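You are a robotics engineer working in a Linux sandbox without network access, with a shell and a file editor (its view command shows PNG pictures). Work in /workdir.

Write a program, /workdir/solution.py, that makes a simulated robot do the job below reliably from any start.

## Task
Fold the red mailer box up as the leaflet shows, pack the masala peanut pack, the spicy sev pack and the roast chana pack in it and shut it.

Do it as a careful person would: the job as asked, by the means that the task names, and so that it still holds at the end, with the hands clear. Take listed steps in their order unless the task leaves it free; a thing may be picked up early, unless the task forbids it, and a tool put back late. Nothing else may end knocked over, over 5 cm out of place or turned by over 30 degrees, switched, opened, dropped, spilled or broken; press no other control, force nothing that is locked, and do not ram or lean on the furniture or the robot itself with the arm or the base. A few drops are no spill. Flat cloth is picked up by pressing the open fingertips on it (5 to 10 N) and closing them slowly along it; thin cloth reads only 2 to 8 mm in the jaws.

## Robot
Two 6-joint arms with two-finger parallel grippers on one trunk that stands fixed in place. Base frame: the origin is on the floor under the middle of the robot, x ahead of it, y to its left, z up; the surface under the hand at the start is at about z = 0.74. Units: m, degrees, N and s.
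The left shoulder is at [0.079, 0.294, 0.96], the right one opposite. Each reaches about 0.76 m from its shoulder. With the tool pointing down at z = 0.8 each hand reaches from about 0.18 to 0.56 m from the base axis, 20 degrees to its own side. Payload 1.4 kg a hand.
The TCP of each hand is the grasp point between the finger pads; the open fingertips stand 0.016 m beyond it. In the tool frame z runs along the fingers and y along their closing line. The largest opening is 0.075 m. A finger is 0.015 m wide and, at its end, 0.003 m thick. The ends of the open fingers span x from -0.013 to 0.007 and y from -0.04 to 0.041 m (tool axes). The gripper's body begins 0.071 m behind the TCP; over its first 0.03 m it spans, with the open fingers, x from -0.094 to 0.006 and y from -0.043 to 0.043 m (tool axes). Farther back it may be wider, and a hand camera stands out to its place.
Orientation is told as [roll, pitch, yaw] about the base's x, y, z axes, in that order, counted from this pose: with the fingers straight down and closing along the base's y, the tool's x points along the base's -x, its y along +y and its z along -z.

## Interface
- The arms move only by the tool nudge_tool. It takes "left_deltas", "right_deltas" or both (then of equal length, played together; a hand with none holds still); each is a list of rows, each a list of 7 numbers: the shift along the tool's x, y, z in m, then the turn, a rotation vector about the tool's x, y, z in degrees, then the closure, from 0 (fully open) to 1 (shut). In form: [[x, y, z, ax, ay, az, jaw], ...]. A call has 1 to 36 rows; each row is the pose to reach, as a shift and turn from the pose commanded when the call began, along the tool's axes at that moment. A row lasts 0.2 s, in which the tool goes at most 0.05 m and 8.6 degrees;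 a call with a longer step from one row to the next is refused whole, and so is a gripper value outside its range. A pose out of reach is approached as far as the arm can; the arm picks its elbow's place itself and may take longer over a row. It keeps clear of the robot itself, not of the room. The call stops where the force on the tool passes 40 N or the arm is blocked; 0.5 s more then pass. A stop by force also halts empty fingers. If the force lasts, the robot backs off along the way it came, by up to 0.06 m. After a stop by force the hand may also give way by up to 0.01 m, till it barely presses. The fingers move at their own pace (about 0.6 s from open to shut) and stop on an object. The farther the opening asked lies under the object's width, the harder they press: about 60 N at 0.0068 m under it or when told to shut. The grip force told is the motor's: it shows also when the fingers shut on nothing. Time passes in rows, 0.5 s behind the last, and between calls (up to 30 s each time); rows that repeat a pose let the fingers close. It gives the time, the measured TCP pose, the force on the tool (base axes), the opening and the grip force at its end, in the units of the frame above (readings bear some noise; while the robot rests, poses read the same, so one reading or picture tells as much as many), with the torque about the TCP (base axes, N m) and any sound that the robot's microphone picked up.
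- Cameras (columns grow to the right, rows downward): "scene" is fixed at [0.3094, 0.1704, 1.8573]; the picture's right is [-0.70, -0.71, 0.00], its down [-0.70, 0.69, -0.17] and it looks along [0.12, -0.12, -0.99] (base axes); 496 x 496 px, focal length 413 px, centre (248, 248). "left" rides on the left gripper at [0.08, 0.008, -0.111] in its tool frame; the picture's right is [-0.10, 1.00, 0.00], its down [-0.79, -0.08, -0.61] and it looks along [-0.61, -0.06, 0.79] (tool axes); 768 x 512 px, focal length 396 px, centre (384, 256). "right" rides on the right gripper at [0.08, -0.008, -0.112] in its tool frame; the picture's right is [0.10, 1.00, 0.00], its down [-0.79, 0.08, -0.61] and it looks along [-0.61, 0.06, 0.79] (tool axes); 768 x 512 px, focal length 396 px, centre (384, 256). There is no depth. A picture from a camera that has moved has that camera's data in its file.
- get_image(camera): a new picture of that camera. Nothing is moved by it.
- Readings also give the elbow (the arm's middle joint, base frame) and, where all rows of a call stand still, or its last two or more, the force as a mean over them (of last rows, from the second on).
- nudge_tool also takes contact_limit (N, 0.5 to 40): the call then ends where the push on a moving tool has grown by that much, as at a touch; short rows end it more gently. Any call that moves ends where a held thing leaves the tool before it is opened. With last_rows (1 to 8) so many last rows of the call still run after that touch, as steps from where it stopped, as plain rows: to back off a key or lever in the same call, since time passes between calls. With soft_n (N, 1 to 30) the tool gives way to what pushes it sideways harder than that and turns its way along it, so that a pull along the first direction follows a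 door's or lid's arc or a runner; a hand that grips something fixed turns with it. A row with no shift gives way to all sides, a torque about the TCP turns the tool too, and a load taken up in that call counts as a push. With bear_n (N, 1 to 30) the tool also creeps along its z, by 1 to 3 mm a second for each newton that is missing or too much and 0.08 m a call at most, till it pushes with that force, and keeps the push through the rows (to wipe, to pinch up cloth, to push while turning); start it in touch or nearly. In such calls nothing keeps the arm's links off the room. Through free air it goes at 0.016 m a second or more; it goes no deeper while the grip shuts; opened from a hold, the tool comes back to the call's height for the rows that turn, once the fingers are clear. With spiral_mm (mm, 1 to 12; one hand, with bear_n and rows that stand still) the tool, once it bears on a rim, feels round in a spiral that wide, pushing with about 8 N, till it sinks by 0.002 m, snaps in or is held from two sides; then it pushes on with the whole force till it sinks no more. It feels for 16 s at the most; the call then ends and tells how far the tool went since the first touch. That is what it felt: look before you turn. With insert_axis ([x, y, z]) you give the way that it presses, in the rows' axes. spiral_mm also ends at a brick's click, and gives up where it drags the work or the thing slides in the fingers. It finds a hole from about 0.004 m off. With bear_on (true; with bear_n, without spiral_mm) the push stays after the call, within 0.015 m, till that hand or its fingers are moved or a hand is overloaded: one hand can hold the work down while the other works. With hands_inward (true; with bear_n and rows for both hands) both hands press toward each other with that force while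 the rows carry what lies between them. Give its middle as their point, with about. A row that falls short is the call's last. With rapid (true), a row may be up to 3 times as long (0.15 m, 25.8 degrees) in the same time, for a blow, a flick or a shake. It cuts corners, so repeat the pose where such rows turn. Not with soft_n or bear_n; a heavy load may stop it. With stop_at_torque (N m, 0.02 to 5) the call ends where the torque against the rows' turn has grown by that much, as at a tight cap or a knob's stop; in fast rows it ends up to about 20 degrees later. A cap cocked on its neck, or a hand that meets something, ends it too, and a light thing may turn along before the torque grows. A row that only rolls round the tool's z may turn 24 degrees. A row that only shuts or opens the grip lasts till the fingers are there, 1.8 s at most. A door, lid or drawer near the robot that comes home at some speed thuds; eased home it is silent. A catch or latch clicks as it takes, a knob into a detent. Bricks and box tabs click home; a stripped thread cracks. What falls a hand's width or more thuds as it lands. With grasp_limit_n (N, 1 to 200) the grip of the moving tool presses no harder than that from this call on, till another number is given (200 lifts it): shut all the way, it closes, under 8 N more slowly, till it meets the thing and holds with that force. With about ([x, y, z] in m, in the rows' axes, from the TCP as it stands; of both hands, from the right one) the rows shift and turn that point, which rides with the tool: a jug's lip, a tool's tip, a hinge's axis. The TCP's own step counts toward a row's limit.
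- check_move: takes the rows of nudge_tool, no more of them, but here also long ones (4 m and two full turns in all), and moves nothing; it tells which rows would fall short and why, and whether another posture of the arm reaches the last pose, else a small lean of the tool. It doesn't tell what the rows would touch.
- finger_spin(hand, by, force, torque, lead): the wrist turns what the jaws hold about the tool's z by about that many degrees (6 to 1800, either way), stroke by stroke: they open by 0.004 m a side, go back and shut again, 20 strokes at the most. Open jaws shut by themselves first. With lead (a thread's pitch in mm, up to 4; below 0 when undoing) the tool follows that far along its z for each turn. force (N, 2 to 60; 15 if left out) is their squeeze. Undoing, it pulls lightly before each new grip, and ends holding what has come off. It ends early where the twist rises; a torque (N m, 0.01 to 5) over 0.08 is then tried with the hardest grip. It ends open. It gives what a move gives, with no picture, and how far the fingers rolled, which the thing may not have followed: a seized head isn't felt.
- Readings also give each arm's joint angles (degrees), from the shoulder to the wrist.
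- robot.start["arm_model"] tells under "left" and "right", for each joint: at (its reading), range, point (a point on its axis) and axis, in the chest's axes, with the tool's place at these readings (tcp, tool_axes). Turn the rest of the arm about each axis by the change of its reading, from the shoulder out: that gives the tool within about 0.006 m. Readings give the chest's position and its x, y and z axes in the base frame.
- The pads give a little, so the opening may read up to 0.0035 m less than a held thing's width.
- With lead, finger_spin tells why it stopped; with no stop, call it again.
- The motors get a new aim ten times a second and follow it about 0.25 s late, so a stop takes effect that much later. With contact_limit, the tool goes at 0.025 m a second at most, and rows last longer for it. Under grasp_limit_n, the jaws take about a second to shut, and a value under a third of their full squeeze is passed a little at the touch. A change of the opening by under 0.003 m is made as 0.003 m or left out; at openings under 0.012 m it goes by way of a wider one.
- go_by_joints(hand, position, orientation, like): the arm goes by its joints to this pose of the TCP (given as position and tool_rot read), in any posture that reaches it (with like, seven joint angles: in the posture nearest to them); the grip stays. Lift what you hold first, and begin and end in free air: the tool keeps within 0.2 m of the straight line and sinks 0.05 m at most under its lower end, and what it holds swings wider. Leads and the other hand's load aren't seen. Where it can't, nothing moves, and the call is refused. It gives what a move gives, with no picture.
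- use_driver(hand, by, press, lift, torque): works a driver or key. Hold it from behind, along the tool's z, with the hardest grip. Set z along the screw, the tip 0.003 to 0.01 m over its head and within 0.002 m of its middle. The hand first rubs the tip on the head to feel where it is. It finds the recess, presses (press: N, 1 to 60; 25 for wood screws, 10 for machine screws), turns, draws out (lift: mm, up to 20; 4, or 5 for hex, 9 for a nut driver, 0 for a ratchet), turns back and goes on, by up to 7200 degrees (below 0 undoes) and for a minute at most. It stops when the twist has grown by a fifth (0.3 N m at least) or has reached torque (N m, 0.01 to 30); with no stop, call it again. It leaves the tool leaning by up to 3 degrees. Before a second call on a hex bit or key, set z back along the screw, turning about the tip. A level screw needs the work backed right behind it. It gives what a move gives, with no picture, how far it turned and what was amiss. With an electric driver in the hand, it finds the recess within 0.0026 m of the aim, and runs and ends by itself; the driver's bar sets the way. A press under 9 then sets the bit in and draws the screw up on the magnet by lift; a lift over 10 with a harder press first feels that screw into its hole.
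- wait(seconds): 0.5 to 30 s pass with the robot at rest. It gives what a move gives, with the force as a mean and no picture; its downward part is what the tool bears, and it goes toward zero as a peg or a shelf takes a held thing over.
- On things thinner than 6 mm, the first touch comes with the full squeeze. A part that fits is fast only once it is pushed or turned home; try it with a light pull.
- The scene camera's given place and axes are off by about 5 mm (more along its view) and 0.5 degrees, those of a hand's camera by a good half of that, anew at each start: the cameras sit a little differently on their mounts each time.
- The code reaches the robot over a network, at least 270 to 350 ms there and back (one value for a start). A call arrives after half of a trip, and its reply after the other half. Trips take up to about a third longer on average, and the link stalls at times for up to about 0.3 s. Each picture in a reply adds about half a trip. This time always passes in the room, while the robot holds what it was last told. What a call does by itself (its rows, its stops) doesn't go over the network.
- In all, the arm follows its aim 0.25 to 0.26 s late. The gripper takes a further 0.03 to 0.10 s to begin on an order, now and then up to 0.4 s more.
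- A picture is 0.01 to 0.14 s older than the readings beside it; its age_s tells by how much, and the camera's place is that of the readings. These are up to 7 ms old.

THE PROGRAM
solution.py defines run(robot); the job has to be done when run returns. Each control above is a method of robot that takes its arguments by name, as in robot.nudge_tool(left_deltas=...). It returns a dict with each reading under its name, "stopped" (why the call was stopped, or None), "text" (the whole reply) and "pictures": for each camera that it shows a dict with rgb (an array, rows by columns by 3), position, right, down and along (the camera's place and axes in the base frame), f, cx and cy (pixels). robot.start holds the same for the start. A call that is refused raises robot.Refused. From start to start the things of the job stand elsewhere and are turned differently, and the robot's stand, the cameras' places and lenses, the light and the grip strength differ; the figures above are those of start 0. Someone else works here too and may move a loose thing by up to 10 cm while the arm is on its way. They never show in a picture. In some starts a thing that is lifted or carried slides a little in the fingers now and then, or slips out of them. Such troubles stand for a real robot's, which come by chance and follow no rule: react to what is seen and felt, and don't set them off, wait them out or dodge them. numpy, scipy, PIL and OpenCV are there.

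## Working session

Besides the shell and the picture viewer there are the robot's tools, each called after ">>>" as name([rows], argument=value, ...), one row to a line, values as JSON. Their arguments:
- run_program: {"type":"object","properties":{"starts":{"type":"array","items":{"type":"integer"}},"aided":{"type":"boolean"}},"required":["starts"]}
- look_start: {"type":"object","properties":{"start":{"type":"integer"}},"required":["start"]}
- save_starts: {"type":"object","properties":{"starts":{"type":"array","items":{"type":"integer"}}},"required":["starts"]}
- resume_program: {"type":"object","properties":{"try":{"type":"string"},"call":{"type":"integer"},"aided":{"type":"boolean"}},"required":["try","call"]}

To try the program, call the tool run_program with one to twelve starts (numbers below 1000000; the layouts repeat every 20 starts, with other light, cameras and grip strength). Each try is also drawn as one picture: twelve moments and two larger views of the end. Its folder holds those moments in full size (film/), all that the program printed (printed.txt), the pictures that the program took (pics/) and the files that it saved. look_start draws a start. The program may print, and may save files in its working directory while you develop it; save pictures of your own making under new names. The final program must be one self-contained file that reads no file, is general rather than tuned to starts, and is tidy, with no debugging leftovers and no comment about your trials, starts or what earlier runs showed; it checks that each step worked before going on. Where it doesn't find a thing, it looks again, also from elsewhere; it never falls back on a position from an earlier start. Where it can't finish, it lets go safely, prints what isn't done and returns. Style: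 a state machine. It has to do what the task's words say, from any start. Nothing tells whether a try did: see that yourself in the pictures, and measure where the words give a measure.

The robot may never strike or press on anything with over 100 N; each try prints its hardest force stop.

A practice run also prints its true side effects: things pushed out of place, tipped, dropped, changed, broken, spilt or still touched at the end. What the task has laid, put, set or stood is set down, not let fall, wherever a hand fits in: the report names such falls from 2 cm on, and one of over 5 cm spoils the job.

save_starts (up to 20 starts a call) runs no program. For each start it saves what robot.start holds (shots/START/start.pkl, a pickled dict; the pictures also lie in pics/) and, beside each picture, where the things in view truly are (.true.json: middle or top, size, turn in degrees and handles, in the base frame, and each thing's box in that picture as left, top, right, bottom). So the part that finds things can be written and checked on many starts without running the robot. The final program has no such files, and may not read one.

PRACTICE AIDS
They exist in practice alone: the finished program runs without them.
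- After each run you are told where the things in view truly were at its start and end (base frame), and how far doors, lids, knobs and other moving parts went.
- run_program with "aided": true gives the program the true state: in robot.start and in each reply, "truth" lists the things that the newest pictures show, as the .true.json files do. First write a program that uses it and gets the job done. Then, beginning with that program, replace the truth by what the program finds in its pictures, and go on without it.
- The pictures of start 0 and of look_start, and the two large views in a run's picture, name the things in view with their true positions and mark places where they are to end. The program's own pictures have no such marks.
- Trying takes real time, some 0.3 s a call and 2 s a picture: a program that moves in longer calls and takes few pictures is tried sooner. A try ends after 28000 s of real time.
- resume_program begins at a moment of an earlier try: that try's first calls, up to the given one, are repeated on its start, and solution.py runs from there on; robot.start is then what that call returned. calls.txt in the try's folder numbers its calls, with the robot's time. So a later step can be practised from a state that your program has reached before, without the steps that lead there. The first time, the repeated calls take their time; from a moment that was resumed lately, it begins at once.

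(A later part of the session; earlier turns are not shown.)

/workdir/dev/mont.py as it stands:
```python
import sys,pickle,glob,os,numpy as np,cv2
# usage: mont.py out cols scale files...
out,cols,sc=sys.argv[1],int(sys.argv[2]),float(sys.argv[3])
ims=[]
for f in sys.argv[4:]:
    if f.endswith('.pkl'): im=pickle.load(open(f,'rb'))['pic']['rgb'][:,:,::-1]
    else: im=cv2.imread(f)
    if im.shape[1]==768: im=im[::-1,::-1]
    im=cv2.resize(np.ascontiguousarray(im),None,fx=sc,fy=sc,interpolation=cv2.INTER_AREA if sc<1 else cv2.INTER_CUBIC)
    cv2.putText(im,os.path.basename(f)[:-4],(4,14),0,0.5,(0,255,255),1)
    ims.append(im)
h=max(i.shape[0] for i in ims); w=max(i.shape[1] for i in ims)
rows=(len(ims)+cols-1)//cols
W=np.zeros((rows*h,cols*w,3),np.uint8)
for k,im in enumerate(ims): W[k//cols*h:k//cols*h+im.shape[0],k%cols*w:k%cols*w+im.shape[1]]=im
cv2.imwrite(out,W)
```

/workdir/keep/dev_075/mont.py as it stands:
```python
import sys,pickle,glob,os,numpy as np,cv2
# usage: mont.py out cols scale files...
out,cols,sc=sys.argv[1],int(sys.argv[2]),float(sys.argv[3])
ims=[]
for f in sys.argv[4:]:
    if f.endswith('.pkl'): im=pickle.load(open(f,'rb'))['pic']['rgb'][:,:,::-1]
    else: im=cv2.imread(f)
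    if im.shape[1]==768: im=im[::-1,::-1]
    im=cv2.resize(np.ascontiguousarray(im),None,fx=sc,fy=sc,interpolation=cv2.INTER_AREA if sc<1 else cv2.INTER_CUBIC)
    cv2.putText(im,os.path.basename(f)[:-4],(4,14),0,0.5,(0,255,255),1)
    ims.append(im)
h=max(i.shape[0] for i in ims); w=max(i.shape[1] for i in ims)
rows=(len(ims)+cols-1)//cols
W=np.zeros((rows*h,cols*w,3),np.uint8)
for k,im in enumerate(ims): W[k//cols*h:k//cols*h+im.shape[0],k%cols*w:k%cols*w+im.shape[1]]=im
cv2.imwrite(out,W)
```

```bash
cd /workdir; sed -n 395,580p src/d_job.py
```

```text
    def fold_back(self):
        """Fold the back wall, while the right hand holds the base down and leans out of the lid's way."""
        arms, box, eyes, angle = self.arms, self.box, self.eyes, self.box.angles['back']

        def leaning(lean, force):
            return upright.but(R=box.R @ scoop('right', lean, 22), push=-force * EZ)

        arms.swing(left=[self.round_wall('left', min(angle, 40), 275, gap=OPEN)])
        self.hover('right', box.aim((-100, 20, 150), scoop('right', 20, 22), gap=0),
                   box.aim((-18, 0, 95), scoop('right', 4, 22)))
        self.press(22, right=box.aim((-18, 0, CARD), scoop('right', 0, 22)))
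        upright = arms.aim['right']
        eyes.expect({'front': 66, 'left front ear': -15, 'right front ear': -15}, 10)
        arms.move('right', leaning(32, 22))
        eyes.look('scene', 'left')
        eyes.expect({'back': 85, 'lid': -35, 'left back ear': -38, 'right back ear': -38})
        eyes.expect({'front': 70, 'left front ear': -16, 'right front ear': -16}, 10)
        if angle < 50:
            slope = max(15, angle + 0.6 * box.angles['lid'])
            arms.move('left', *[self.round_wall('left', slope - 10, radius, 0, 55, OPEN) for radius in (245, 172)])
            self.raise_lid(slope, 110, (172, 184))
            arms.move('left', *[self.round_wall('left', *at, gap=OPEN) for at in ((85, 190), (55, 200), (42, 245))])
        arms.move('left', *[self.round_wall('left', *at, lean=57) for at in ((38, 245), (30, 130), (42, 58))])
        self.overfold('left', 50, 6.5, (14, 19, 23, 26, 29, 32, 34), 163, 59)
        arms.move('right', leaning(32, 15), leaning(40, 15), pace=15, rest=2)
        arms.move('right', leaning(0, 12), bend=5)
        self.lift('right', by=100)
        arms.swing(left=[box.aim((260, 20, 130), scoop('left', 45))])

    # ---- ears and side walls

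    def hold_front(self, angle):
        """Pinch the front wall with the right hand, set it to an angle and lean on it."""
        def aim(height, **more):
            wall = rot(EY, angle - 90)
            return self.box.aim(vec(-HALF_X, -55, CARD / 2) + wall @ (height * EZ), wall @ tool(90, 56), **more)

        self.hover('right', aim(120, gap=52))
        self.arms.move('right', aim(80), aim(32), pace=20)
        self.pinch('right', 30)
        self.lean('right', 15)
        self.eyes.expect({'front': angle}, min(4, self.eyes.doubt['front'] + 1))

    def fold_ear(self, hand, wall):
        """Fold an ear so far in that it springs back to lie along the side."""
        s, end, name = SIDE[hand], 1 if wall == 'back' else -1, f'{hand} {wall} ear'

        def aim(angle, push=0, radius=40, up=0):
            along, normal = vec(-end * sind(angle), s * cosd(angle), 0), vec(-end * cosd(angle), -s * sind(angle), 0)
            if wall == 'back':
                R = tool(-s * np.interp(angle, (-45, 20, 155), (82, 80, 72)), np.interp(angle, (20, 155), (34, 44)),
                         s * np.interp(angle, (10, 120), (-75, 0)))
            else:
                R = tool(-s * np.interp(angle, (-45, 60, 155), (74, 92, 105)), 42)
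            return self.box.aim(vec(end * HALF_X, s * 89.8, 22 + up) + radius * along - 4 * normal, R,
                                push * normal, gap=0)

        for _ in range(3):
            if self.box.angles[name] > 70:
                return
            first = min(self.box.angles[name], 0) - (40 if wall == 'back' else 28)
            start, outward = aim(first, 0, 50), self.box.R @ (s * EY)
            self.eyes.expect({name: 85}, 10)
            self.arms.swing(**{hand: [start.shifted(55 * outward + 40 * EZ, gap=0)]})
            self.arms.move(hand, start.shifted(40 * outward + 8 * EZ), start, pace=25)
            self.arms.move(hand, *[aim(angle, 2.2) for angle in np.linspace(first + 25, 156, 13)], pace=18)
            self.arms.move(hand, aim(130), aim(100), aim(75, 0, 45), aim(60, 0, 95, 25), pace=22)
            self.arms.swing(**{hand: [self.box.aim((0, s * 210, 75), tool(-s * 85, 60), gap=OPEN)]})
            self.eyes.look('scene', hand)
        require(self.box.angles[name] > 70, f'the {name} does not stay in')

    def straighten_walls(self):
        """Nudge the back wall and tilt the held front wall upright, or the side won't close over their ears."""
        arms, box = self.arms, self.box

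        def aim(x, y, z=36, push=0):
            return box.aim((x, y, z), tool(-82, 34, -75), -push * EX, gap=0)

        arms.swing(left=[aim(40, 190, 70), aim(90, 150, 45)])
        arms.move('left', aim(85, 76), aim(60, 76, push=3), pace=20, rest=1)
        arms.move('left', aim(80, 76), aim(85, 150, 45), aim(40, 190, 70), pace=20)
        arms.move('right', arms.aim['right'].turned(box.world((-HALF_X, 0, CARD / 2)), rot(box.R @ EY, 5)))

    def roll_side(self, hand):
        """Raise the side, while the other hand holds the box, and roll it over the ears."""
        arms, box, s, holder = self.arms, self.box, SIDE[hand], OTHER[hand]

        def leaning(lean):
            return rot(EX, -s * lean) @ tool(0, 65)

        def under(outer, top, inner, push, lean, gap):
            R, t = box.panel(f'{hand} inner', {f'{hand} outer': outer, f'{hand} top': top, f'{hand} inner': inner})
            return box.aim(R @ vec(0, s * 210, -5) + t, leaning(lean), push * R[:, 2],
                           at=(0, -s * gap / 2, 16), gap=gap)

        def astride(y, z, gap, angle, push):
            return box.aim((8, s * y, z), leaning(0), push * vec(0, -s * cosd(angle), -sind(angle)),
                           at=(0, -s * gap / 2, 16), gap=gap)

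        level = arms.here(holder)
        held = level.but(push=-15 * EZ)
        arms.swing(**{hand: [box.aim((20, s * 275, 70), leaning(52), gap=0)]})
        arms.move(holder, level, level.turned(box.world((0, -s * HALF_Y, 0)), rot(box.R @ EX, s * 13)), pace=15)
        arms.move(hand, box.aim((0, s * 255, 38), leaning(52)), box.aim((0, s * 205, 32), leaning(52)), pace=20)
        arms.move(holder, level, held, pace=15)
        arms.move(hand, *[under(a, 8, 8, 1.6, np.interp(a, (30, 90), (52, 15)), np.interp(a, (55, 90), (0, OPEN)))
                          for a in np.linspace(25, 90, 6)], pace=20)
        arms.move(hand, *[under(90, top, 13, 2.5, lean, OPEN) for top, lean in ((25, 8), (45, 3), (65, 0))], pace=15)
        arms.move(hand, astride(43, 68, 75, 90, 2.5), astride(44, 52, 72, 110, 2.5), pace=8)
        arms.move(hand, *[astride(*row) for row in (
            (46, 46, 56, 117, 2.5), (51, 36, 47, 130, 2.5), (55, 28, 42, 141, 2.5), (60, 19, 37, 151, 2),
            (66, 11, 31, 159, 2))], pace=4, rest=1)
        arms.move(hand, astride(76, 10, 18, 170, 2), astride(85, 10, 9.6, 180, 0).but(gap=0), pace=4, rest=2)
        arms.move(hand, self.at_side(hand, 12))
        thickness = arms.width(hand)
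        arms.jaws(hand, thickness + 14)
        require(6 < thickness < 11, f'the {hand} side does not close')

    def seat_tabs(self, hand):
        """Pinch the side lightly, which brings its tabs over their slots, and draw it down till they click."""
        for height, force in ((30, 9), (22, 9), (30, 14)):
            if not self.is_locked(hand):
                self.arms.move(hand, self.at_side(hand, height, gap=22), pace=20)
                self.pinch(hand, force)
                self.lean(hand, 10, 8)
                self.lean(hand, 19, 5)
                self.lean(hand, 0, 15)
                self.arms.jaws(hand, 22)
        self.arms.move(hand, self.at_side(hand, 30, gap=30), self.at_side(hand, 110))

    def close_side(self, hand):
        """Fold the ears in, roll the side over them and seat it."""
        if hand == 'left':
            self.hold_front(82)
        else:
            self.carry_by_side(SIDE_POSE['right'])
            self.lean('left', 15)
        self.fold_ear(hand, 'back')
        self.fold_ear(hand, 'front')
        if hand == 'left':
            self.straighten_walls()
        self.eyes.expect(closed_side(hand))
        self.eyes.expect({'front': 88, 'back': 88}, 1.5)
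        self.roll_side(hand)
        self.eyes.know(closed_side(hand), 0.5)
        self.seat_tabs(hand)
        self.let_go(OTHER[hand])

    def touch_top(self, hand, aim, places):
        """Feel for the top of the hand's side, and stay on the first place that bears the fingertips."""
        for y in places:
            self.arms.move(hand, aim(y, 80), aim(y, 56).but(push=-EZ, pace=5), pace=20, rest=1)
            if self.box.local(self.arms.where(hand))[2] > 62:
                return y
            self.arms.move(hand, aim(y, 80), pace=20)
        raise Trouble(f'the top of the {hand} side is not to be felt')

    def over_side(self, hand, aim):
        self.hover(hand, aim(100, 150).shifted(self.box.R @ vec(-30, 0, 0)), aim(90, 105))

    def press_side(self, hand):
        """Press on top of the side, so that its tabs go all the way home."""
        def aim(y, z):
            return self.box.aim((8, SIDE[hand] * y, z), tool(0, 72), gap=5)

        if not self.is_locked(hand):
            self.straddle(hand, 30)
            self.seat_tabs(hand)
        self.over_side(hand, aim)
        self.touch_top(hand, aim, (87, 82, 92, 77))
        for force in (10, 20, 28):
            self.lean(hand, force)
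        self.lift(hand)
        if self.is_locked(hand):
            self.pressed.add(hand)
            self.eyes.fix(closed_side(hand) | (UPRIGHT if hand == 'right' else {}))

    # ---- the flaps of the lid

    def on_lid(self, panel, angles, point, R, push=(0, 0, 0), **more):
        """An aim in a panel's flat coordinates, with the tool turned as if the panel stood upright."""
        frame, shift = self.box.panel(panel, angles)
        return self.box.aim(frame @ vec(*point) + shift, frame @ rot(EY, 90) @ R, frame @ vec(*push), **more)

    def wring(self, hand, aim, first, most, rest):
        """Pinch a flap, turn it over its crease and let it come back to where it rests."""
```

```bash
cd /workdir; grep -n "==" runs/104_start21/log.txt | head -20; awk '/== .*close the left/{f=1} f' runs/104_start21/log.txt | cut -c1-260 | sed -n '40,130p'
```

```text
1:== 0 find the blank #0 t0 real0
25:== 1 prop the lid up #26 t50 real59
105:== 2 fold the front wall #93 t165 real246
129:== 3 fold the back wall #118 t214 real311
156:== 4 close the left side #147 t272 real398
225:== 5 lock the left side #222 t427 real702
251:== 99 back off #248 t472 real772
260:== 99 back off #258 t493 real814
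269:== 99 back off #268 t514 real847
278:== 99 back off #278 t543 real881
m #192 roll_side:503/close_side:538 l at[ 1 48 50] e[-7  4 -2] w72
m #193 roll_side:504/close_side:538 l at[ 8 69 12] e[0 3 1] w30
m #194 roll_side:507/close_side:538 l at[ 8 84 11] e[ 0 -1  1] w8
m #195 roll_side:508/close_side:538 l at[ 9 89 12] e[ 1 -1  0] w8
j #196 roll_side:510/close_side:538 l (22.5,) w22.5
m #197 seat_tabs:517/close_side:540 l at[ 7 86 28] e[-1 -4 -2] w22
j #198 pinch:145/seat_tabs:518 l (0, 9) w9.0
m #199 lean:142/seat_tabs:519 l at[ 6 89 28] e[-1  0  0] w9
m #200 lean:142/seat_tabs:520 l at[ 3 90 27] e[-3  1 -1] w9
m #201 lean:142/seat_tabs:521 l at[ 7 89 29] e[ 4 -1  1] w9
j #202 seat_tabs:522/close_side:540 l (22,) w22.1
m #203 seat_tabs:517/close_side:540 l at[ 5 90 22] e[-3  1  0] w22
j #204 pinch:145/seat_tabs:518 l (0, 9) w8.7
m #205 lean:142/seat_tabs:519 l at[ 6 88 23] e[-2  0  0] w9
m #206 lean:142/seat_tabs:520 l at[ 3 91 21] e[-3  2 -1] w9
m #207 lean:142/seat_tabs:521 l at[ 8 89 23] e[ 5 -2  2] w9
j #208 seat_tabs:522/close_side:540 l (22,) w21.9
m #209 seat_tabs:517/close_side:540 l at[ 6 88 27] e[-2 -2 -3] w22
j #210 pinch:145/seat_tabs:518 l (0, 14) w9.0
m #211 lean:142/seat_tabs:519 l at[ 5 89 28] e[-1  0  0] w9
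m #212 lean:142/seat_tabs:520 l at[ 2 89 27] e[-3  0 -1] w9
m #213 lean:142/seat_tabs:521 l at[ 6 89 28] e[4 0 1] w9
j #214 seat_tabs:522/close_side:540 l (22,) w22.1
m #215 seat_tabs:523/close_side:540 l at[  7  90 107] e[-1  0 -3] w30
m #216 lean:142/let_go:149 r at[-65 -52  35] e[4 2 5] w2
j #217 let_go:150/close_side:541 r (30,) w30.4
m #218 let_go:152/close_side:541 r at[-87 -98 133] e[ 2  2 -2] w30
s #219 park:111/inspect:114 l at[ 42 250 205] e[-1 -1  0] w74
s #219 park:111/inspect:114 r at[-165 -371  206] e[2 1 1] w75
L #222 inspect:116 slr 0.92 [407 185  12] d[ 7.6 -1.6 -1.6] Lt86(71) Li94(108)
== 5 lock the left side #222 t427 real702
s #223 hover:123/straddle:248 l at[ 7 89 96] e[-1 -1  1] w38
L #225 confirm:119/hover:124 sl 0.95 [407 183  13] d[ 7.9 -3.7 -1.3] Lt86(71) Li94(108)
m #226 straddle:249/press_side:561 l at[ 9 89 32] e[1 0 2] w38
m #227 seat_tabs:517/press_side:562 l at[ 9 90 31] e[1 1 1] w22
j #228 pinch:145/seat_tabs:518 l (0, 9) w8.7
m #229 lean:142/seat_tabs:519 l at[ 7 91 30] e[-1  1  0] w9
m #230 lean:142/seat_tabs:520 l at[ 5 91 30] e[-3  0 -1] w9
m #231 lean:142/seat_tabs:521 l at[ 8 91 31] e[4 0 1] w9
j #232 seat_tabs:522/press_side:562 l (22,) w22.1
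m #233 seat_tabs:517/press_side:562 l at[ 9 90 25] e[1 0 3] w22
j #234 pinch:145/seat_tabs:518 l (0, 9) w8.7
m #235 lean:142/seat_tabs:519 l at[ 8 90 24] e[-1  1 -1] w9
m #236 lean:142/seat_tabs:520 l at[ 5 92 23] e[-3  1 -1] w9
m #237 lean:142/seat_tabs:521 l at[ 9 91 24] e[ 4 -1  1] w9
j #238 seat_tabs:522/press_side:562 l (22,) w21.9
m #239 seat_tabs:517/press_side:562 l at[ 5 92 27] e[-3  2 -3] w22
j #240 pinch:145/seat_tabs:518 l (0, 14) w9.0
m #241 lean:142/seat_tabs:519 l at[ 0 93 24] e[-5  1 -3] w9
m #242 lean:142/seat_tabs:520 l at[-3 94 23] e[-3  1 -1] w9
m #243 lean:142/seat_tabs:521 l at[ 1 93 24] e[ 4 -1  1] w9
j #244 seat_tabs:522/press_side:562 l (22,) w22.1
m #245 seat_tabs:523/press_side:562 l at[  5  91 106] e[-3  1 -4] w30
s #246 hover:123/over_side:553 l at[  4  93 105] e[-4  3  0] w8
L #248 confirm:119/hover:124 sl 0.08 0.43 0.49 0.20 0.44 0.42 0.11 0.18 0.23 0.21 [407 183  13] d[31.9 -1.7 -1.3] tilt42.0 Lt86(66) Li94(114)
  PRINT Trouble while trying to lock the left side: the box is not to be made out
== 99 back off #248 t472 real772
j #250 back_off:159 l (18.5,) w18.6
j #252 back_off:159 r (75.0,) w74.7
m #253 back_off:163 l at[-15  95 196] e[-2  2 -4] w19
m #254 back_off:163 r at[-176 -385  247] e[ 0  1 -3] w75
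s #255 park:111/inspect:114 l at[ 39 254 205] e[0 0 0] w75
s #255 park:111/inspect:114 r at[-162 -371  207] e[0 0 2] w75
L #258 inspect:116/back_off:165 slr 0.11 0.19 0.40 0.25 0.20 0.19 0.27 0.27 [407 183  13] d[ 98.9 -45.7  12.7] tilt55.0 lid-36~12 tuck-0~12 Lbe90(80) Lo90(51) Lt86(42) Li94(68) Rfe-17~12 Rbe-35~12
  PRINT Trouble while trying to back off: the box is not to be made out
== 99 back off #258 t493 real814
j #260 back_off:159 l (75.0,) w75.0
j #262 back_off:159 r (75.0,) w74.7
m #263 back_off:163 l at[ 34 275 246] e[ 0 -2 -4] w75
m #264 back_off:163 r at[-178 -390  247] e[ 0  0 -3] w75
s #265 park:111/inspect:114 l at[ 40 256 207] e[1 2 2] w75
s #265 park:111/inspect:114 r at[-162 -373  207] e[ 1 -1  2] w75
L #268 inspect:116/back_off:165 slr 0.08 0.12 0.38 0.18 0.07 0.21 0.19 0.16 0.32 0.39 0.41 0.26 [407 183  13] d[ 98.9 -45.7  12.7] tilt55.0 lid-36~12 tuck-0~12 Lbe90(80) Lo90(51) Lt86(42) Li94(68) Rfe-17~12 Rbe-35~12
  PRINT Trouble while trying to back off: the box is not to be made out
== 99 back off #268 t514 real847
j #270 back_off:159 l (75.0,) w75.0
j #272 back_off:159 r (75.0,) w74.7
m #273 back_off:163 l at[ 33 277 247] e[-1 -2 -4] w75
m #274 back_off:163 r at[-180 -391  247] e[-1  0 -3] w75
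s #275 park:111/inspect:114 l at[ 40 256 207] e[0 1 2] w75
s #275 park:111/inspect:114 r at[-162 -372  206] e[1 0 1] w75
L #278 inspect:116/back_off:165 slr 0.10 0.28 0.39 0.13 0.09 0.17 0.23 0.18 0.39 0.36 [407 183  13] d[ 98.9 -45.7  12.7] tilt55.0 lid-36~12 tuck-0~12 Lbe90(80) Lo90(51) Lt86(42) Li94(68) Rfe-17~12 Rbe-35~12
  PRINT Trouble while trying to back off: the box is not to be made out
== 99 back off #278 t543 real881
j #280 back_off:159 l (75.0,) w75.0
j #282 back_off:159 r (75.0,) w74.7
m #283 back_off:163 l at[ 34 277 248] e[ 1 -2 -3] w75
m #284 back_off:163 r at[-180 -391  246] e[-1  0 -3] w75
s #285 park:111/inspect:114 l at[ 41 255 208] e[1 1 3] w75
s #285 park:111/inspect:114 r at[-162 -372  207] e[0 0 2] w75
L #288 inspect:116/back_off:165 slr 0.06 0.14 0.14 0.10 0.32 0.16 0.12 0.28 0.35 0.23 [407 183  13] d[ 98.9 -45.7  12.7] tilt55.0 lid-36~12 tuck-0~12 Lbe90(80) Lo90(51) Lt86(42) Li94(68) Rfe-17~12 Rbe-35~12
```

```bash
cd /workdir; awk '/== .*close the left/{f=1} /== 99/{if(f&&n++>0)exit} f' runs/104_start29/log.txt | cut -c1-200 | sed -n '18,130p'; ls runs/104_start29 runs/104_start29/film | head -40; ls runs | grep -E "start(21|29|1|9)$" | tail
```

```text
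s #159 fold_ear:458/close_side:532 l at[105 153  63] e[-1  2  1] w0
m #160 fold_ear:459/close_side:532 l at[107  97  20] e[ 1  2 -2] w0
m #161 fold_ear:460/close_side:532 l at[46 54 27] e[ 9 -1  5] w0
m #162 fold_ear:461/close_side:532 l at[-24 140  45] e[ 0  0 -2] w0
s #163 fold_ear:462/close_side:532 l at[  0 210  72] e[ 0  0 -3] w75
L #165 fold_ear:463/close_side:532 sl 0.94 0.91 0.89 [404 190  13] d[-2.4  1.4 -0.2] front82 Lbe84~8 Rfe-15(-20)
s #166 fold_ear:458/close_side:533 l at[-96 175  60] e[ 0  0 -2] w0
m #167 fold_ear:459/close_side:533 l at[-96 121  22] e[0 1 0] w0
m #168 fold_ear:460/close_side:533 l at[-46  53  22] e[-10  -1   0] w0
m #169 fold_ear:461/close_side:533 l at[ 25 140  49] e[ 1 -1  2] w0
s #170 fold_ear:462/close_side:533 l at[  2 209  74] e[ 2 -1 -1] w75
L #172 fold_ear:463/close_side:533 sl 0.94 0.92 0.93 [404 191  13] d[-2.3  1.7 -0.2] Lfe85~10 Lbe84~8 Rfe-15(-20)
s #173 straighten_walls:473/close_side:535 l at[ 90 151  46] e[0 1 1] w0
m #174 straighten_walls:474/close_side:535 l at[64 85 37] e[4 9 1] w0
m #175 straighten_walls:475/close_side:535 l at[ 42 189  68] e[ 2 -1 -2] w0
m #176 straighten_walls:476/close_side:535 r at[-62 -58  31] e[-3 -4 -5] w2
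s #177 roll_side:496/close_side:538 l at[ 19 275  68] e[-1  0 -2] w0
m #178 roll_side:497/close_side:538 r at[-59 -65  48] e[ 4  1 10] w2
m #179 roll_side:498/close_side:538 l at[  0 206  30] e[ 0  1 -2] w0
m #180 roll_side:499/close_side:538 r at[-63 -60  31] e[-1 -2  0] w2
m #181 roll_side:500/close_side:538 l at[  0  83 119] e[ 0 -3  1] w75
m #182 roll_side:502/close_side:538 l at[-1 43 86] e[-1 -1  1] w75
m #183 roll_side:503/close_side:538 l at[ 0 48 51] e[-8  4 -1] w72
m #184 roll_side:504/close_side:538 l at[10 66 14] e[2 0 3] w30
m #185 roll_side:507/close_side:538 l at[10 82 13] e[ 2 -3  3] w8
m #186 roll_side:508/close_side:538 l at[11 87 13] e[ 3 -3  1] w8
j #187 roll_side:510/close_side:538 l (22.5,) w22.5
m #188 seat_tabs:517/close_side:540 l at[ 6 90 27] e[-2  0 -3] w22
j #189 pinch:145/seat_tabs:518 l (0, 9) w9.0
m #190 lean:142/seat_tabs:519 l at[ 5 86 27] e[-2 -1 -1] w9
m #191 lean:142/seat_tabs:520 l at[ 3 87 26] e[-2  1 -1] w9
m #192 lean:142/seat_tabs:521 l at[ 7 87 28] e[4 0 2] w9
j #193 seat_tabs:522/close_side:540 l (22,) w22.0
m #194 seat_tabs:517/close_side:540 l at[ 6 90 22] e[-2  0  0] w22
j #195 pinch:145/seat_tabs:518 l (0, 9) w9.0
m #196 lean:142/seat_tabs:519 l at[ 6 88 22] e[-2  0 -1] w9
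m #197 lean:142/seat_tabs:520 l at[ 4 88 20] e[-2  0 -1] w9
m #198 lean:142/seat_tabs:521 l at[ 8 87 22] e[ 4 -1  2] w9
j #199 seat_tabs:522/close_side:540 l (22,) w22.0
m #200 seat_tabs:517/close_side:540 l at[ 5 89 27] e[-3  0 -3] w22
j #201 pinch:145/seat_tabs:518 l (0, 14) w8.8
m #202 lean:142/seat_tabs:519 l at[ 4 87 27] e[-1  0 -1] w9
m #203 lean:142/seat_tabs:520 l at[ 2 89 25] e[-2  2 -1] w9
m #204 lean:142/seat_tabs:521 l at[ 6 88 28] e[ 4 -2  2] w9
j #205 seat_tabs:522/close_side:540 l (22,) w21.7
m #206 seat_tabs:523/close_side:540 l at[  8  90 107] e[ 0  0 -3] w30
m #207 lean:142/let_go:149 r at[-61 -56  35] e[2 3 4] w2
j #208 let_go:150/close_side:541 r (30,) w30.5
m #209 let_go:152/close_side:541 r at[ -81 -103  134] e[ 2  1 -2] w30
s #210 park:111/inspect:114 l at[ 42 246 206] e[0 0 1] w75
s #210 park:111/inspect:114 r at[-160 -377  205] e[1 2 0] w75
L #213 inspect:116 slr 0.93 [406 188  12] d[-1.3  2.2 -0.5] Lt86(69) Li94(109) Rfe-15
== 5 lock the left side #213 t410 real669
s #214 hover:123/straddle:248 l at[ 9 90 98] e[1 0 3] w38
L #216 confirm:119/hover:124 sl 0.95 [406 187  12] d[-1.2  1.  -0.5] Lt86(69) Li94(109) Rfe-15
m #217 straddle:249/press_side:561 l at[10 90 32] e[2 0 2] w38
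m #218 seat_tabs:517/press_side:562 l at[10 90 32] e[2 0 2] w22
j #219 pinch:145/seat_tabs:518 l (0, 9) w8.8
m #220 lean:142/seat_tabs:519 l at[ 8 90 30] e[-2  0 -1] w9
m #221 lean:142/seat_tabs:520 l at[ 6 91 29] e[-2  1 -1] w9
m #222 lean:142/seat_tabs:521 l at[ 9 90 32] e[ 4 -2  3] w9
j #223 seat_tabs:522/press_side:562 l (22,) w22.0
m #224 seat_tabs:517/press_side:562 l at[11 90 25] e[3 0 3] w22
j #225 pinch:145/seat_tabs:518 l (0, 9) w9.0
m #226 lean:142/seat_tabs:519 l at[10 91 24] e[-1  1 -1] w9
m #227 lean:142/seat_tabs:520 l at[ 7 91 23] e[-2  1 -2] w9
m #228 lean:142/seat_tabs:521 l at[11 90 26] e[ 3 -2  3] w9
j #229 seat_tabs:522/press_side:562 l (22,) w22.0
m #230 seat_tabs:517/press_side:562 l at[ 7 90 27] e[-1  0 -3] w22
j #231 pinch:145/seat_tabs:518 l (0, 14) w9.0
m #232 lean:142/seat_tabs:519 l at[ 3 92 25] e[-4  2 -3] w9
m #233 lean:142/seat_tabs:520 l at[ 0 93 23] e[-3  2 -2] w9
m #234 lean:142/seat_tabs:521 l at[ 4 92 26] e[ 4 -2  3] w9
j #235 seat_tabs:522/press_side:562 l (22,) w21.7
m #236 seat_tabs:523/press_side:562 l at[  7  89 108] e[-1 -1 -2] w30
s #237 hover:123/over_side:553 l at[  4  91 105] e[-4  1  0] w9
L #239 confirm:119/hover:124 sl 0.26 0.37 0.40 0.21 0.42 0.39 0.27 0.38 0.44 0.41 [406 187  12] d[24.8  6.  -0.5] tilt45.0 Lt86(71) Li94(110) Rfe-15(-21)
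  PRINT Trouble while trying to lock the left side: the box is not to be made out
== 99 back off #239 t454 real738
j #241 back_off:159 l (18.8,) w18.7
j #243 back_off:159 r (75.0,) w74.7
m #244 back_off:163 l at[-13  93 196] e[-2  1 -4] w19
m #245 back_off:163 r at[-176 -391  246] e[ 0  0 -2] w75
s #246 park:111/inspect:114 l at[ 40 250 206] e[1 0 1] w75
s #246 park:111/inspect:114 r at[-161 -375  208] e[0 1 3] w75
L #249 inspect:116/back_off:165 slr 0.17 0.17 0.28 0.11 0.26 0.25 [406 187  12] d[ 85.8 -21.   16.5] tilt57.0 lid-38~12 tuck-1~12 Lfe90(84) Lbe90(83) Lo90(52) Lt86(48) Li94(65) Rfe-15~12 Rbe-38~12
  PRINT Trouble while trying to back off: the box is not to be made out
runs/104_start29:
calls.txt
data.pkl
film
film.png
log.txt
pics
printed.txt
solution.py
state0.pkl
state1.pkl
state2.pkl
state3.pkl
state4.pkl
state5.pkl
state99.pkl
state99_1.pkl
state99_2.pkl
state99_3.pkl

runs/104_start29/film:
00_0s.png
01_30s.png
02_68s.png
03_92s.png
04_128s.png
05_192s.png
06_244s.png
07_331s.png
08_388s.png
09_416s.png
10_494s.png
11_542s.png
083_start1
087_start9
103_start21
104_start21
104_start29
```

```bash
cd /workdir; ls runs/104_start29/pics | tail -32 | tr '\n' ' '; sed -n 228,240p runs/104_start29/calls.txt | cut -c1-220; sed -n 105,170p src/d_job.py; sed -n 225,275p src/d_job.py
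```

```text
244_scene.json 244_scene.png 245_left.json 245_left.png 268_scene.json 268_scene.png 269_left.json 269_left.png 277_scene.json 277_scene.png 278_left.json 278_left.png 279_right.json 279_right.png 287_scene.json 287_scene.png 288_left.json 288_left.png 289_right.json 289_right.png 297_scene.json 297_scene.png 298_left.json 298_left.png 299_right.json 299_right.png 307_scene.json 307_scene.png 308_left.json 308_left.png 309_right.json 309_right.png 228 438.9 s nudge_tool
229 440.2 s nudge_tool
230 441.2 s nudge_tool
231 442.8 s nudge_tool
232 444.9 s nudge_tool
233 447.5 s nudge_tool
234 449.4 s nudge_tool
235 450.4 s nudge_tool
236 452.0 s nudge_tool
237 453.7 s nudge_tool
238 454.0 s get_image
239 454.5 s get_image
240 464.7 s go_by_joints
    def is_shut(self):
        return self.is_tuck_in() and self.is_folded(lid=86)

    # ---- small moves

    def park(self, *hands):
        self.arms.swing(**{hand: [HOME[hand]] for hand in hands or HANDS})

    def inspect(self, slip=5):
        self.park()
        if self.found:
            self.eyes.look('scene', *HANDS, slip=slip)

    def confirm(self, hand):
        require(self.eyes.look('scene', hand) < 15, 'the box has been moved')

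    def hover(self, hand, *aims):
        """Go to a place above the box and make sure that the box is still where it was."""
        self.arms.swing(**{hand: aims})
        self.confirm(hand)

    def press(self, force, confirm=False, **spots):
        """Set the shut fingertips down and lean on them."""
        arms = self.arms
        arms.swing(**{hand: [aim.shifted(45 * EZ, gap=0)] for hand, aim in spots.items()})
        if confirm:
            self.confirm(next(iter(spots)))
        arms.play({hand: [aim.shifted(12 * EZ), aim.shifted(-4 * EZ, push=-EZ, pace=4)]
                   for hand, aim in spots.items()}, pace=15)
        for share in (0.5, 1):
            arms.play({hand: [arms.here(hand, push=-share * force * EZ)] for hand in spots}, pace=12)

    def lift(self, *hands, by=45):
        """Take the weight off the fingertips and raise them."""
        self.arms.play({hand: [self.arms.here(hand).shifted(z * EZ) for z in (0, 12, by)] for hand in hands}, pace=20)

    def lean(self, hand, force, pace=12):
        self.arms.move(hand, self.arms.here(hand, push=-force * EZ), pace=pace)

    def pinch(self, hand, force):
        self.arms.jaws(hand, 0, force)
        require(self.arms.width(hand) > 1, f'the {hand} hand has missed the card')

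    def let_go(self, hand):
        self.lean(hand, 0, 15)
        self.arms.jaws(hand, 30)
        clear = self.arms.aim[hand].shifted(70 * EZ)
        self.arms.move(hand, clear, clear.shifted(self.box.R @ vec(-20, SIDE[hand] * 45, 35)))

    def back_off(self):
        """After trouble: let go, draw the hands out and up, and look at the box afresh."""
        arms, eyes = self.arms, self.eyes
        for hand in HANDS:
            arms.settle(hand)
            arms.jaws(hand, min(OPEN, max(arms.width(hand) + 10, 15)))
        for hand in HANDS:
            here = arms.here(hand)
            out = here.shifted(-50 * here.R[:, 2])
            arms.move(hand, out, out.shifted(max(0, TABLE + 200 - out.point[2]) * EZ), pace=20)
        eyes.doubt.update({name: max(doubt, 12) for name, doubt in eyes.doubt.items() if doubt > 2})
        self.inspect(slip=15)

    # ---- finding the box and bringing it where it is needed

    def find_blank(self):
        self.park()
                       pace=25, bend=6)
        box.place(*goal)
        self.eyes.look('scene', OTHER[hand], slip=10, tilt=1)

    def carry_by_front(self, pose):
        arms, box, R, grip = self.arms, self.box, rot(EY, -11) @ tool(-90, 84), vec(-64, 25, 38)
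        over = [box.aim((130, 0, 270), tool(-90, 60))] * int(box.pose[2] > 45)
        self.hover('left', *over, box.aim(grip + (10, 0, 190), tool(-90, 66)), box.aim(grip + (-8, 0, 120), R, gap=60))
        arms.move('left', box.aim(grip + (-8, 0, 45), R), box.aim(grip, R), pace=20)
        self.pinch('left', 25)
        self.eyes.expect({'front': 78}, 6)
        self.carry('left', pose)
        arms.jaws('left', 38)
        arms.move('left', box.aim(grip + (-15, 0, 90), R), box.aim(grip + (-10, 60, 170), R))
        if pose[2] > 45:
            arms.swing(left=[box.aim((130, 0, 270), tool(-90, 60))])

    def at_side(self, hand, z, **more):
        """The aim that has a finger on either side of the hand's side wall."""
        return self.box.aim((8, SIDE[hand] * 89.7, z), tool(0, 65), **more)

    def straddle(self, hand, z):
        aside = self.box.R @ vec(-30, SIDE[hand] * 20, 0)
        self.hover(hand, self.at_side(hand, 170, gap=38).shifted(aside), self.at_side(hand, 95, gap=38))
        self.arms.move(hand, self.at_side(hand, 60), self.at_side(hand, z), pace=20)

    def carry_by_side(self, pose):
        self.straddle('left', 27)
        self.pinch('left', 40)
        self.carry('left', pose)

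    def bring_box(self, pose):
        """See to it that the box stands at a pose, by the means that its shape allows."""
        if pose is None or self.is_at(pose, 28) or self.is_folded(back=80, lid=15):
            return
        if self.is_closed('left'):
            self.carry_by_side(pose)
            self.let_go('left')
        elif self.is_folded(front=55):
            self.carry_by_front(pose)
        else:
            self.place_blank()
        self.inspect()
        require(self.is_at(pose, 40), 'the box does not go where it is needed')

    # ---- front and back wall

    def round_wall(self, hand, angle, radius, push=0, lean=52, gap=0):
        """The aim that has the fingertip behind the hand's wall when that stands at an angle."""
        out = SIDE[hand] * EX
        along, normal = out * cosd(angle) + EZ * sind(angle), EZ * cosd(angle) - out * sind(angle)
```

```bash
cd /workdir; ls runs/104_start29/pics | tr '\n' ' ' | sed 's/[0-9]*_[a-z]*.json //g'; cat t/mont.py 2>/dev/null | head -30; ls t
```

```text
000_left.png 000_right.png 000_scene.png 005_scene.png 007_left.png 010_left.png 013_left.png 016_left.png 020_right.png 023_right.png 025_right.png 028_right.png 031_scene.png 032_left.png 033_right.png 036_scene.png 037_left.png 045_scene.png 046_left.png 048_scene.png 049_left.png 057_scene.png 058_left.png 060_scene.png 061_left.png 068_scene.png 069_left.png 071_scene.png 072_left.png 073_right.png 075_scene.png 076_right.png 087_scene.png 088_left.png 098_scene.png 099_left.png 100_right.png 102_scene.png 103_left.png 127_scene.png 128_left.png 129_right.png 133_scene.png 134_right.png 140_scene.png 141_left.png 160_scene.png 161_left.png 162_right.png 164_scene.png 165_left.png 169_scene.png 170_right.png 174_scene.png 175_left.png 176_right.png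 178_scene.png 179_right.png 189_scene.png 190_left.png 196_scene.png 197_left.png 240_scene.png 241_left.png 242_right.png 244_scene.png 245_left.png 268_scene.png 269_left.png 277_scene.png 278_left.png 279_right.png 287_scene.png 288_left.png 289_right.png 297_scene.png 298_left.png 299_right.png 307_scene.png 308_left.png 309_right.png ang.py
bench.py
dry.py
dryall.sh
ed.py
g1.py
g2.py
h.py
hook.py
lg.sh
lk.py
mk.sh
p0.py
p1.py
refit.py
s1.py
set9.txt
sh.py
sh2.py
smoke.py
stray.py
sum.py
wing.py
zoom.py
```

```bash
cd /workdir; python - <<'E'
import cv2,numpy as np
d='runs/104_start29/pics/'
def L(n,box=None):
    im=cv2.imread(d+n)
    if box: im=im[box[1]:box[3],box[0]:box[2]]
    return cv2.resize(im,(int(im.shape[1]*500/im.shape[0]),500),interpolation=cv2.INTER_CUBIC)
a=np.hstack([L('244_scene.png',(100,100,400,400)),L('245_left.png')])
b=np.hstack([L('268_scene.png',(100,100,400,400)),L('269_left.png')])
cv2.imwrite('/tmp/v.png',np.vstack([a,b]))
E
```

```text
(no output)
```

View /tmp/v.png

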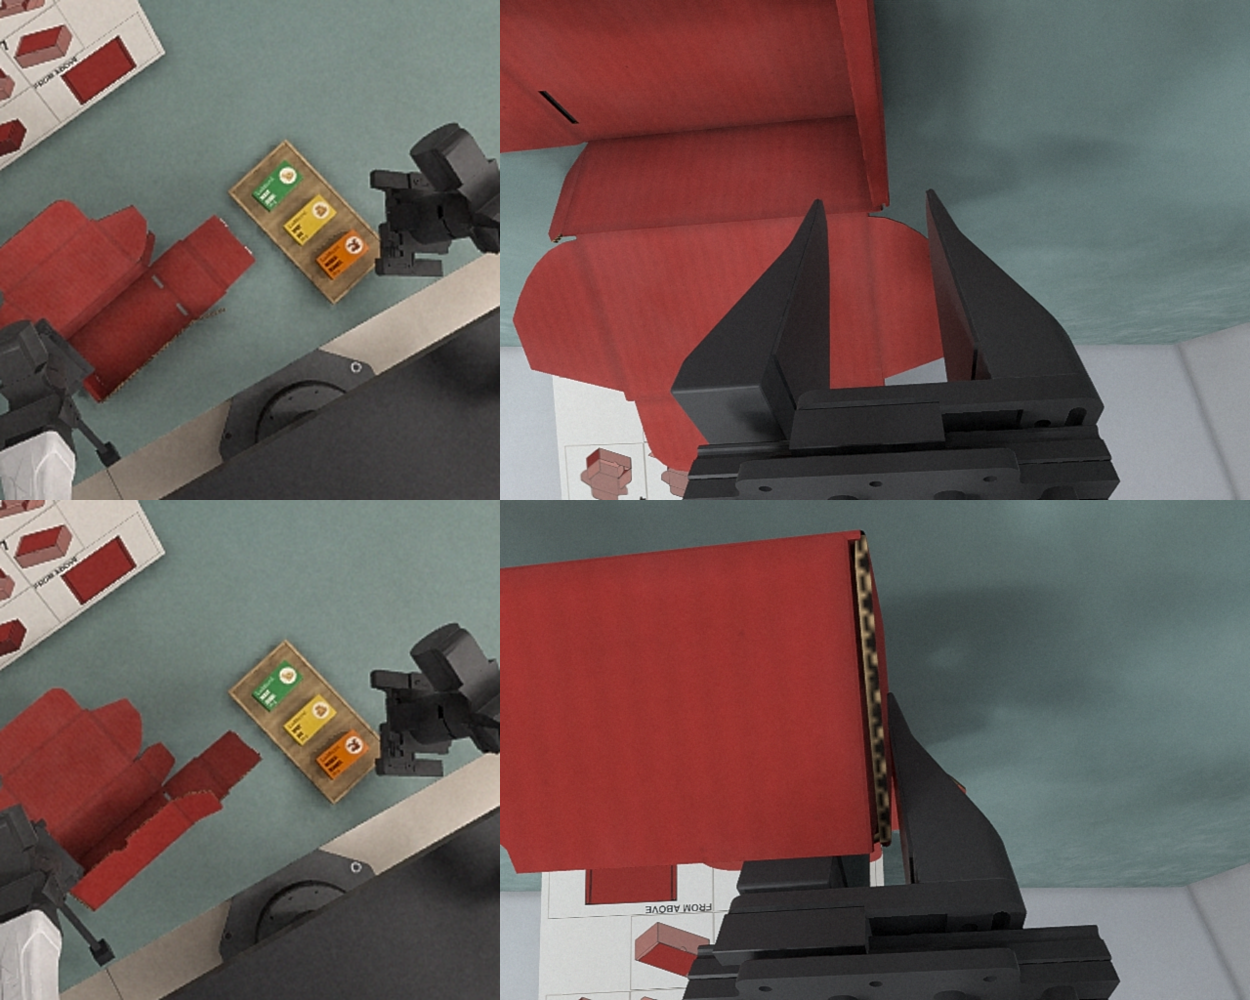

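```bash
cd /workdir; for r in runs/10[0-4]_start* runs/09[0-9]_start*; do n=$(grep -c "^j.*seat_tabs:5[0-9]*/\(close\|press\)_side" $r/log.txt 2>/dev/null); p=$(grep -c "^j.*seat_tabs:5[0-9]*/press_side" $r/log.txt 2>/dev/null); c=$(grep -i "click" $r/log.txt | sed -E 's/^[^#]*#([0-9]+).*/\1/' | tr '\n' ' '); [ "$n" != "0" ] && echo "$r seat=$n again=$p clicks: $c"; done 2>/dev/null | cut -c1-150; awk '/== .*close the left/{f=1} /== 6/{exit} f' runs/103_start21/log.txt | cut -c1-160 | sed -n '28,64p'
```

```text
runs/103_start21 seat=6 again=1 clicks:   ! 230 lean:127/seat_tabs:505 {'heard': 'click, click'}   ! 287 pinch:130/seat_tabs:503 {'heard': 'click, cli
runs/103_start22 seat=2 again=0 clicks:   ! 189 pinch:130/seat_tabs:503 {'heard': 'click, click'}   ! 249 pinch:130/seat_tabs:503 {'heard': 'click, cl
runs/103_start23 seat=2 again=0 clicks:   ! 199 pinch:130/seat_tabs:503 {'heard': 'click, click'}   ! 259 pinch:130/seat_tabs:503 {'heard': 'click, cl
runs/103_start24 seat=3 again=0 clicks:   ! 179 pinch:130/seat_tabs:503 {'heard': 'click, click'}   ! 246 lean:127/seat_tabs:504 {'heard': 'click, cli
runs/103_start25 seat=2 again=0 clicks:   ! 256 lean:127/seat_tabs:505 {'heard': 'click, click'}   ! 315 lean:127/seat_tabs:504 {'heard': 'click, clic
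runs/103_start26 seat=7 again=2 clicks:   ! 197 lean:127/seat_tabs:505 {'heard': 'click, click'}   ! 294 lean:127/seat_tabs:506 {'heard': 'click, clic
runs/103_start37 seat=3 again=0 clicks:   ! 207 lean:127/seat_tabs:505 {'heard': 'click, click'}   ! 265 pinch:130/seat_tabs:503 {'heard': 'click, cli
runs/103_start39 seat=3 again=0 clicks:   ! 202 lean:127/seat_tabs:505 {'heard': 'click, click'}   ! 268 lean:127/seat_tabs:505 {'heard': 'click, clic
runs/104_start21 seat=6 again=3 clicks: 
runs/104_start24 seat=4 again=0 clicks:   ! 187 lean:142/seat_tabs:520 {'heard': 'click, click'}   ! 251 pinch:145/seat_tabs:518 {'heard': 'click, cli
runs/104_start25 seat=4 again=0 clicks:   ! 186 lean:142/seat_tabs:520 {'heard': 'click, click'}   ! 250 pinch:145/seat_tabs:518 {'heard': 'click, cli
runs/104_start26 seat=7 again=3 clicks:   ! 240 touch_top:546/press_side:564 {'heard': 'click, click'}   ! 286 lean:142/seat_tabs:520 {'heard': 'click
runs/104_start27 seat=2 again=0 clicks:   ! 205 lean:142/seat_tabs:519 {'heard': 'click, click'}   ! 266 lean:142/seat_tabs:520 {'heard': 'click, clic
runs/104_start28 seat=2 again=0 clicks:   ! 191 lean:142/seat_tabs:520 {'heard': 'click, click'}   ! 251 lean:142/seat_tabs:520 {'heard': 'click, clic
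runs/104_start29 seat=6 again=3 clicks: 
runs/104_start39 seat=4 again=0 clicks:   ! 208 lean:142/seat_tabs:520 {'heard': 'click, click'}   ! 273 lean:142/seat_tabs:519 {'heard': 'click, clic
runs/090_start11 seat=4 again=1 clicks:   ! 235 pinch:126/seat_tabs:498 {'heard': 'click, click'} 
runs/090_start12 seat=6 again=1 clicks:   ! 219 lean:123/seat_tabs:499 {'heard': 'click, click'}   ! 278 lean:123/seat_tabs:499 {'heard': 'click, clic
runs/090_start15 seat=4 again=0 clicks:   ! 224 pinch:126/seat_tabs:498 {'heard': 'click, click'}   ! 296 pinch:126/seat_tabs:498 {'heard': 'click, cl
runs/091_start11 seat=5 again=1 clicks:   ! 182 lean:123/seat_tabs:501 {'heard': 'click, click'}   ! 272 lean:123/seat_tabs:501 {'heard': 'click, clic
runs/091_start13 seat=3 again=0 clicks:   ! 212 lean:123/seat_tabs:500 {'heard': 'click, click'}   ! 273 lean:123/seat_tabs:501 {'heard': 'click, clic
runs/091_start14 seat=4 again=0 clicks:   ! 225 lean:123/seat_tabs:501 {'heard': 'click, click'}   ! 289 pinch:126/seat_tabs:499 {'heard': 'click, cli
runs/091_start16 seat=3 again=0 clicks:   ! 279 pinch:126/seat_tabs:499 {'heard': 'click, click'}   ! 346 lean:123/seat_tabs:500 {'heard': 'click, cli
runs/091_start17 seat=4 again=0 clicks:   ! 221 lean:123/seat_tabs:501 {'heard': 'click, click'}   ! 285 pinch:126/seat_tabs:499 {'heard': 'click, cli
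runs/091_start18 seat=6 again=2 clicks:   ! 226 lean:123/seat_tabs:500 {'heard': 'click, click'}   ! 280 lean:123/seat_tabs:501 {'heard': 'click, clic
runs/091_start19 seat=8 again=2 clicks:   ! 222 lean:123/seat_tabs:501 {'heard': 'click, click'}   ! 304 lean:123/seat_tabs:500 {'heard': 'click, clic
runs/091_start8 seat=2 again=0 clicks:   ! 191 lean:123/seat_tabs:501 {'heard': 'click, click'}   ! 251 lean:123/seat_tabs:501 {'heard': 'click, click
s #179 fold_ear:447/close_side:518 l at[  2 208  75] e[ 2 -2  0] w75
L #181 fold_ear:448/close_side:518 sl 0.93 0.90 0.90 0.92 [406 186  13] d[ 5.8 -4.8 -1.8] Lfe85~10 Lbe83(80)~7
s #182 straighten_walls:458/close_side:520 l at[ 88 150  47] e[-2  0  2] w0
m #183 straighten_walls:459/close_side:520 l at[68 84 40] e[8 8 4] w0
m #184 straighten_walls:460/close_side:520 l at[ 41 188  68] e[ 1 -2 -2] w0
m #185 straighten_walls:461/close_side:520 r at[-66 -57  30] e[-5 -3 -5] w2
s #186 roll_side:481/close_side:525 l at[ 19 276  68] e[-1  1 -2] w0
m #187 roll_side:482/close_side:525 r at[-62 -63  45] e[4 1 8] w2
m #188 roll_side:483/close_side:525 l at[ -1 207  30] e[-1  2 -2] w0
m #189 roll_side:484/close_side:525 r at[-69 -58  29] e[-4 -1 -1] w2
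m #190 roll_side:485/close_side:525 l at[ -1  82 118] e[-1 -4  0] w75
m #191 roll_side:487/close_side:525 l at[-1 43 85] e[-1 -1  0] w75
m #192 roll_side:488/close_side:525 l at[ 1 48 50] e[-7  4 -2] w72
m #193 roll_side:489/close_side:525 l at[ 9 67 12] e[1 1 1] w30
m #194 roll_side:492/close_side:525 l at[ 9 82 12] e[ 1 -3  2] w8
m #195 roll_side:493/close_side:525 l at[ 9 87 12] e[ 1 -3  0] w8
j #196 roll_side:495/close_side:525 l (22.5,) w22.5
m #197 seat_tabs:502/close_side:527 l at[ 6 89 28] e[-2  0 -2] w22
j #198 pinch:130/seat_tabs:503 l (0, 9) w8.7
m #199 lean:127/seat_tabs:504 l at[ 4 87 27] e[-2  0  0] w9
m #200 lean:127/seat_tabs:505 l at[ 1 88 26] e[-4  1 -2] w9
m #201 lean:127/seat_tabs:506 l at[ 6 86 27] e[ 5 -2  2] w9
j #202 seat_tabs:507/close_side:527 l (22,) w21.9
m #203 seat_tabs:502/close_side:527 l at[ 6 89 21] e[-2  0 -1] w22
j #204 pinch:130/seat_tabs:503 l (0, 9) w8.7
m #205 lean:127/seat_tabs:504 l at[ 5 87 21] e[-2 -1  0] w9
m #206 lean:127/seat_tabs:505 l at[ 2 88 20] e[-3  1 -1] w9
m #207 lean:127/seat_tabs:506 l at[ 6 86 21] e[ 4 -1  1] w9
j #208 seat_tabs:507/close_side:527 l (22,) w21.9
m #209 seat_tabs:502/close_side:527 l at[ 6 90 28] e[-2  0 -2] w22
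j #210 pinch:130/seat_tabs:503 l (0, 14) w9.0
m #211 lean:127/seat_tabs:504 l at[ 5 87 28] e[-2 -1  0] w9
m #212 lean:127/seat_tabs:505 l at[ 1 88 27] e[-3  1 -2] w9
m #213 lean:127/seat_tabs:506 l at[ 6 87 28] e[ 5 -2  1] w9
j #214 seat_tabs:507/close_side:527 l (22,) w21.9
m #215 seat_tabs:508/close_side:527 l at[  6  88 107] e[-2 -2 -3] w30
m #216 lean:127/let_go:134 r at[-65 -56  33] e[4 1 4] w2
```

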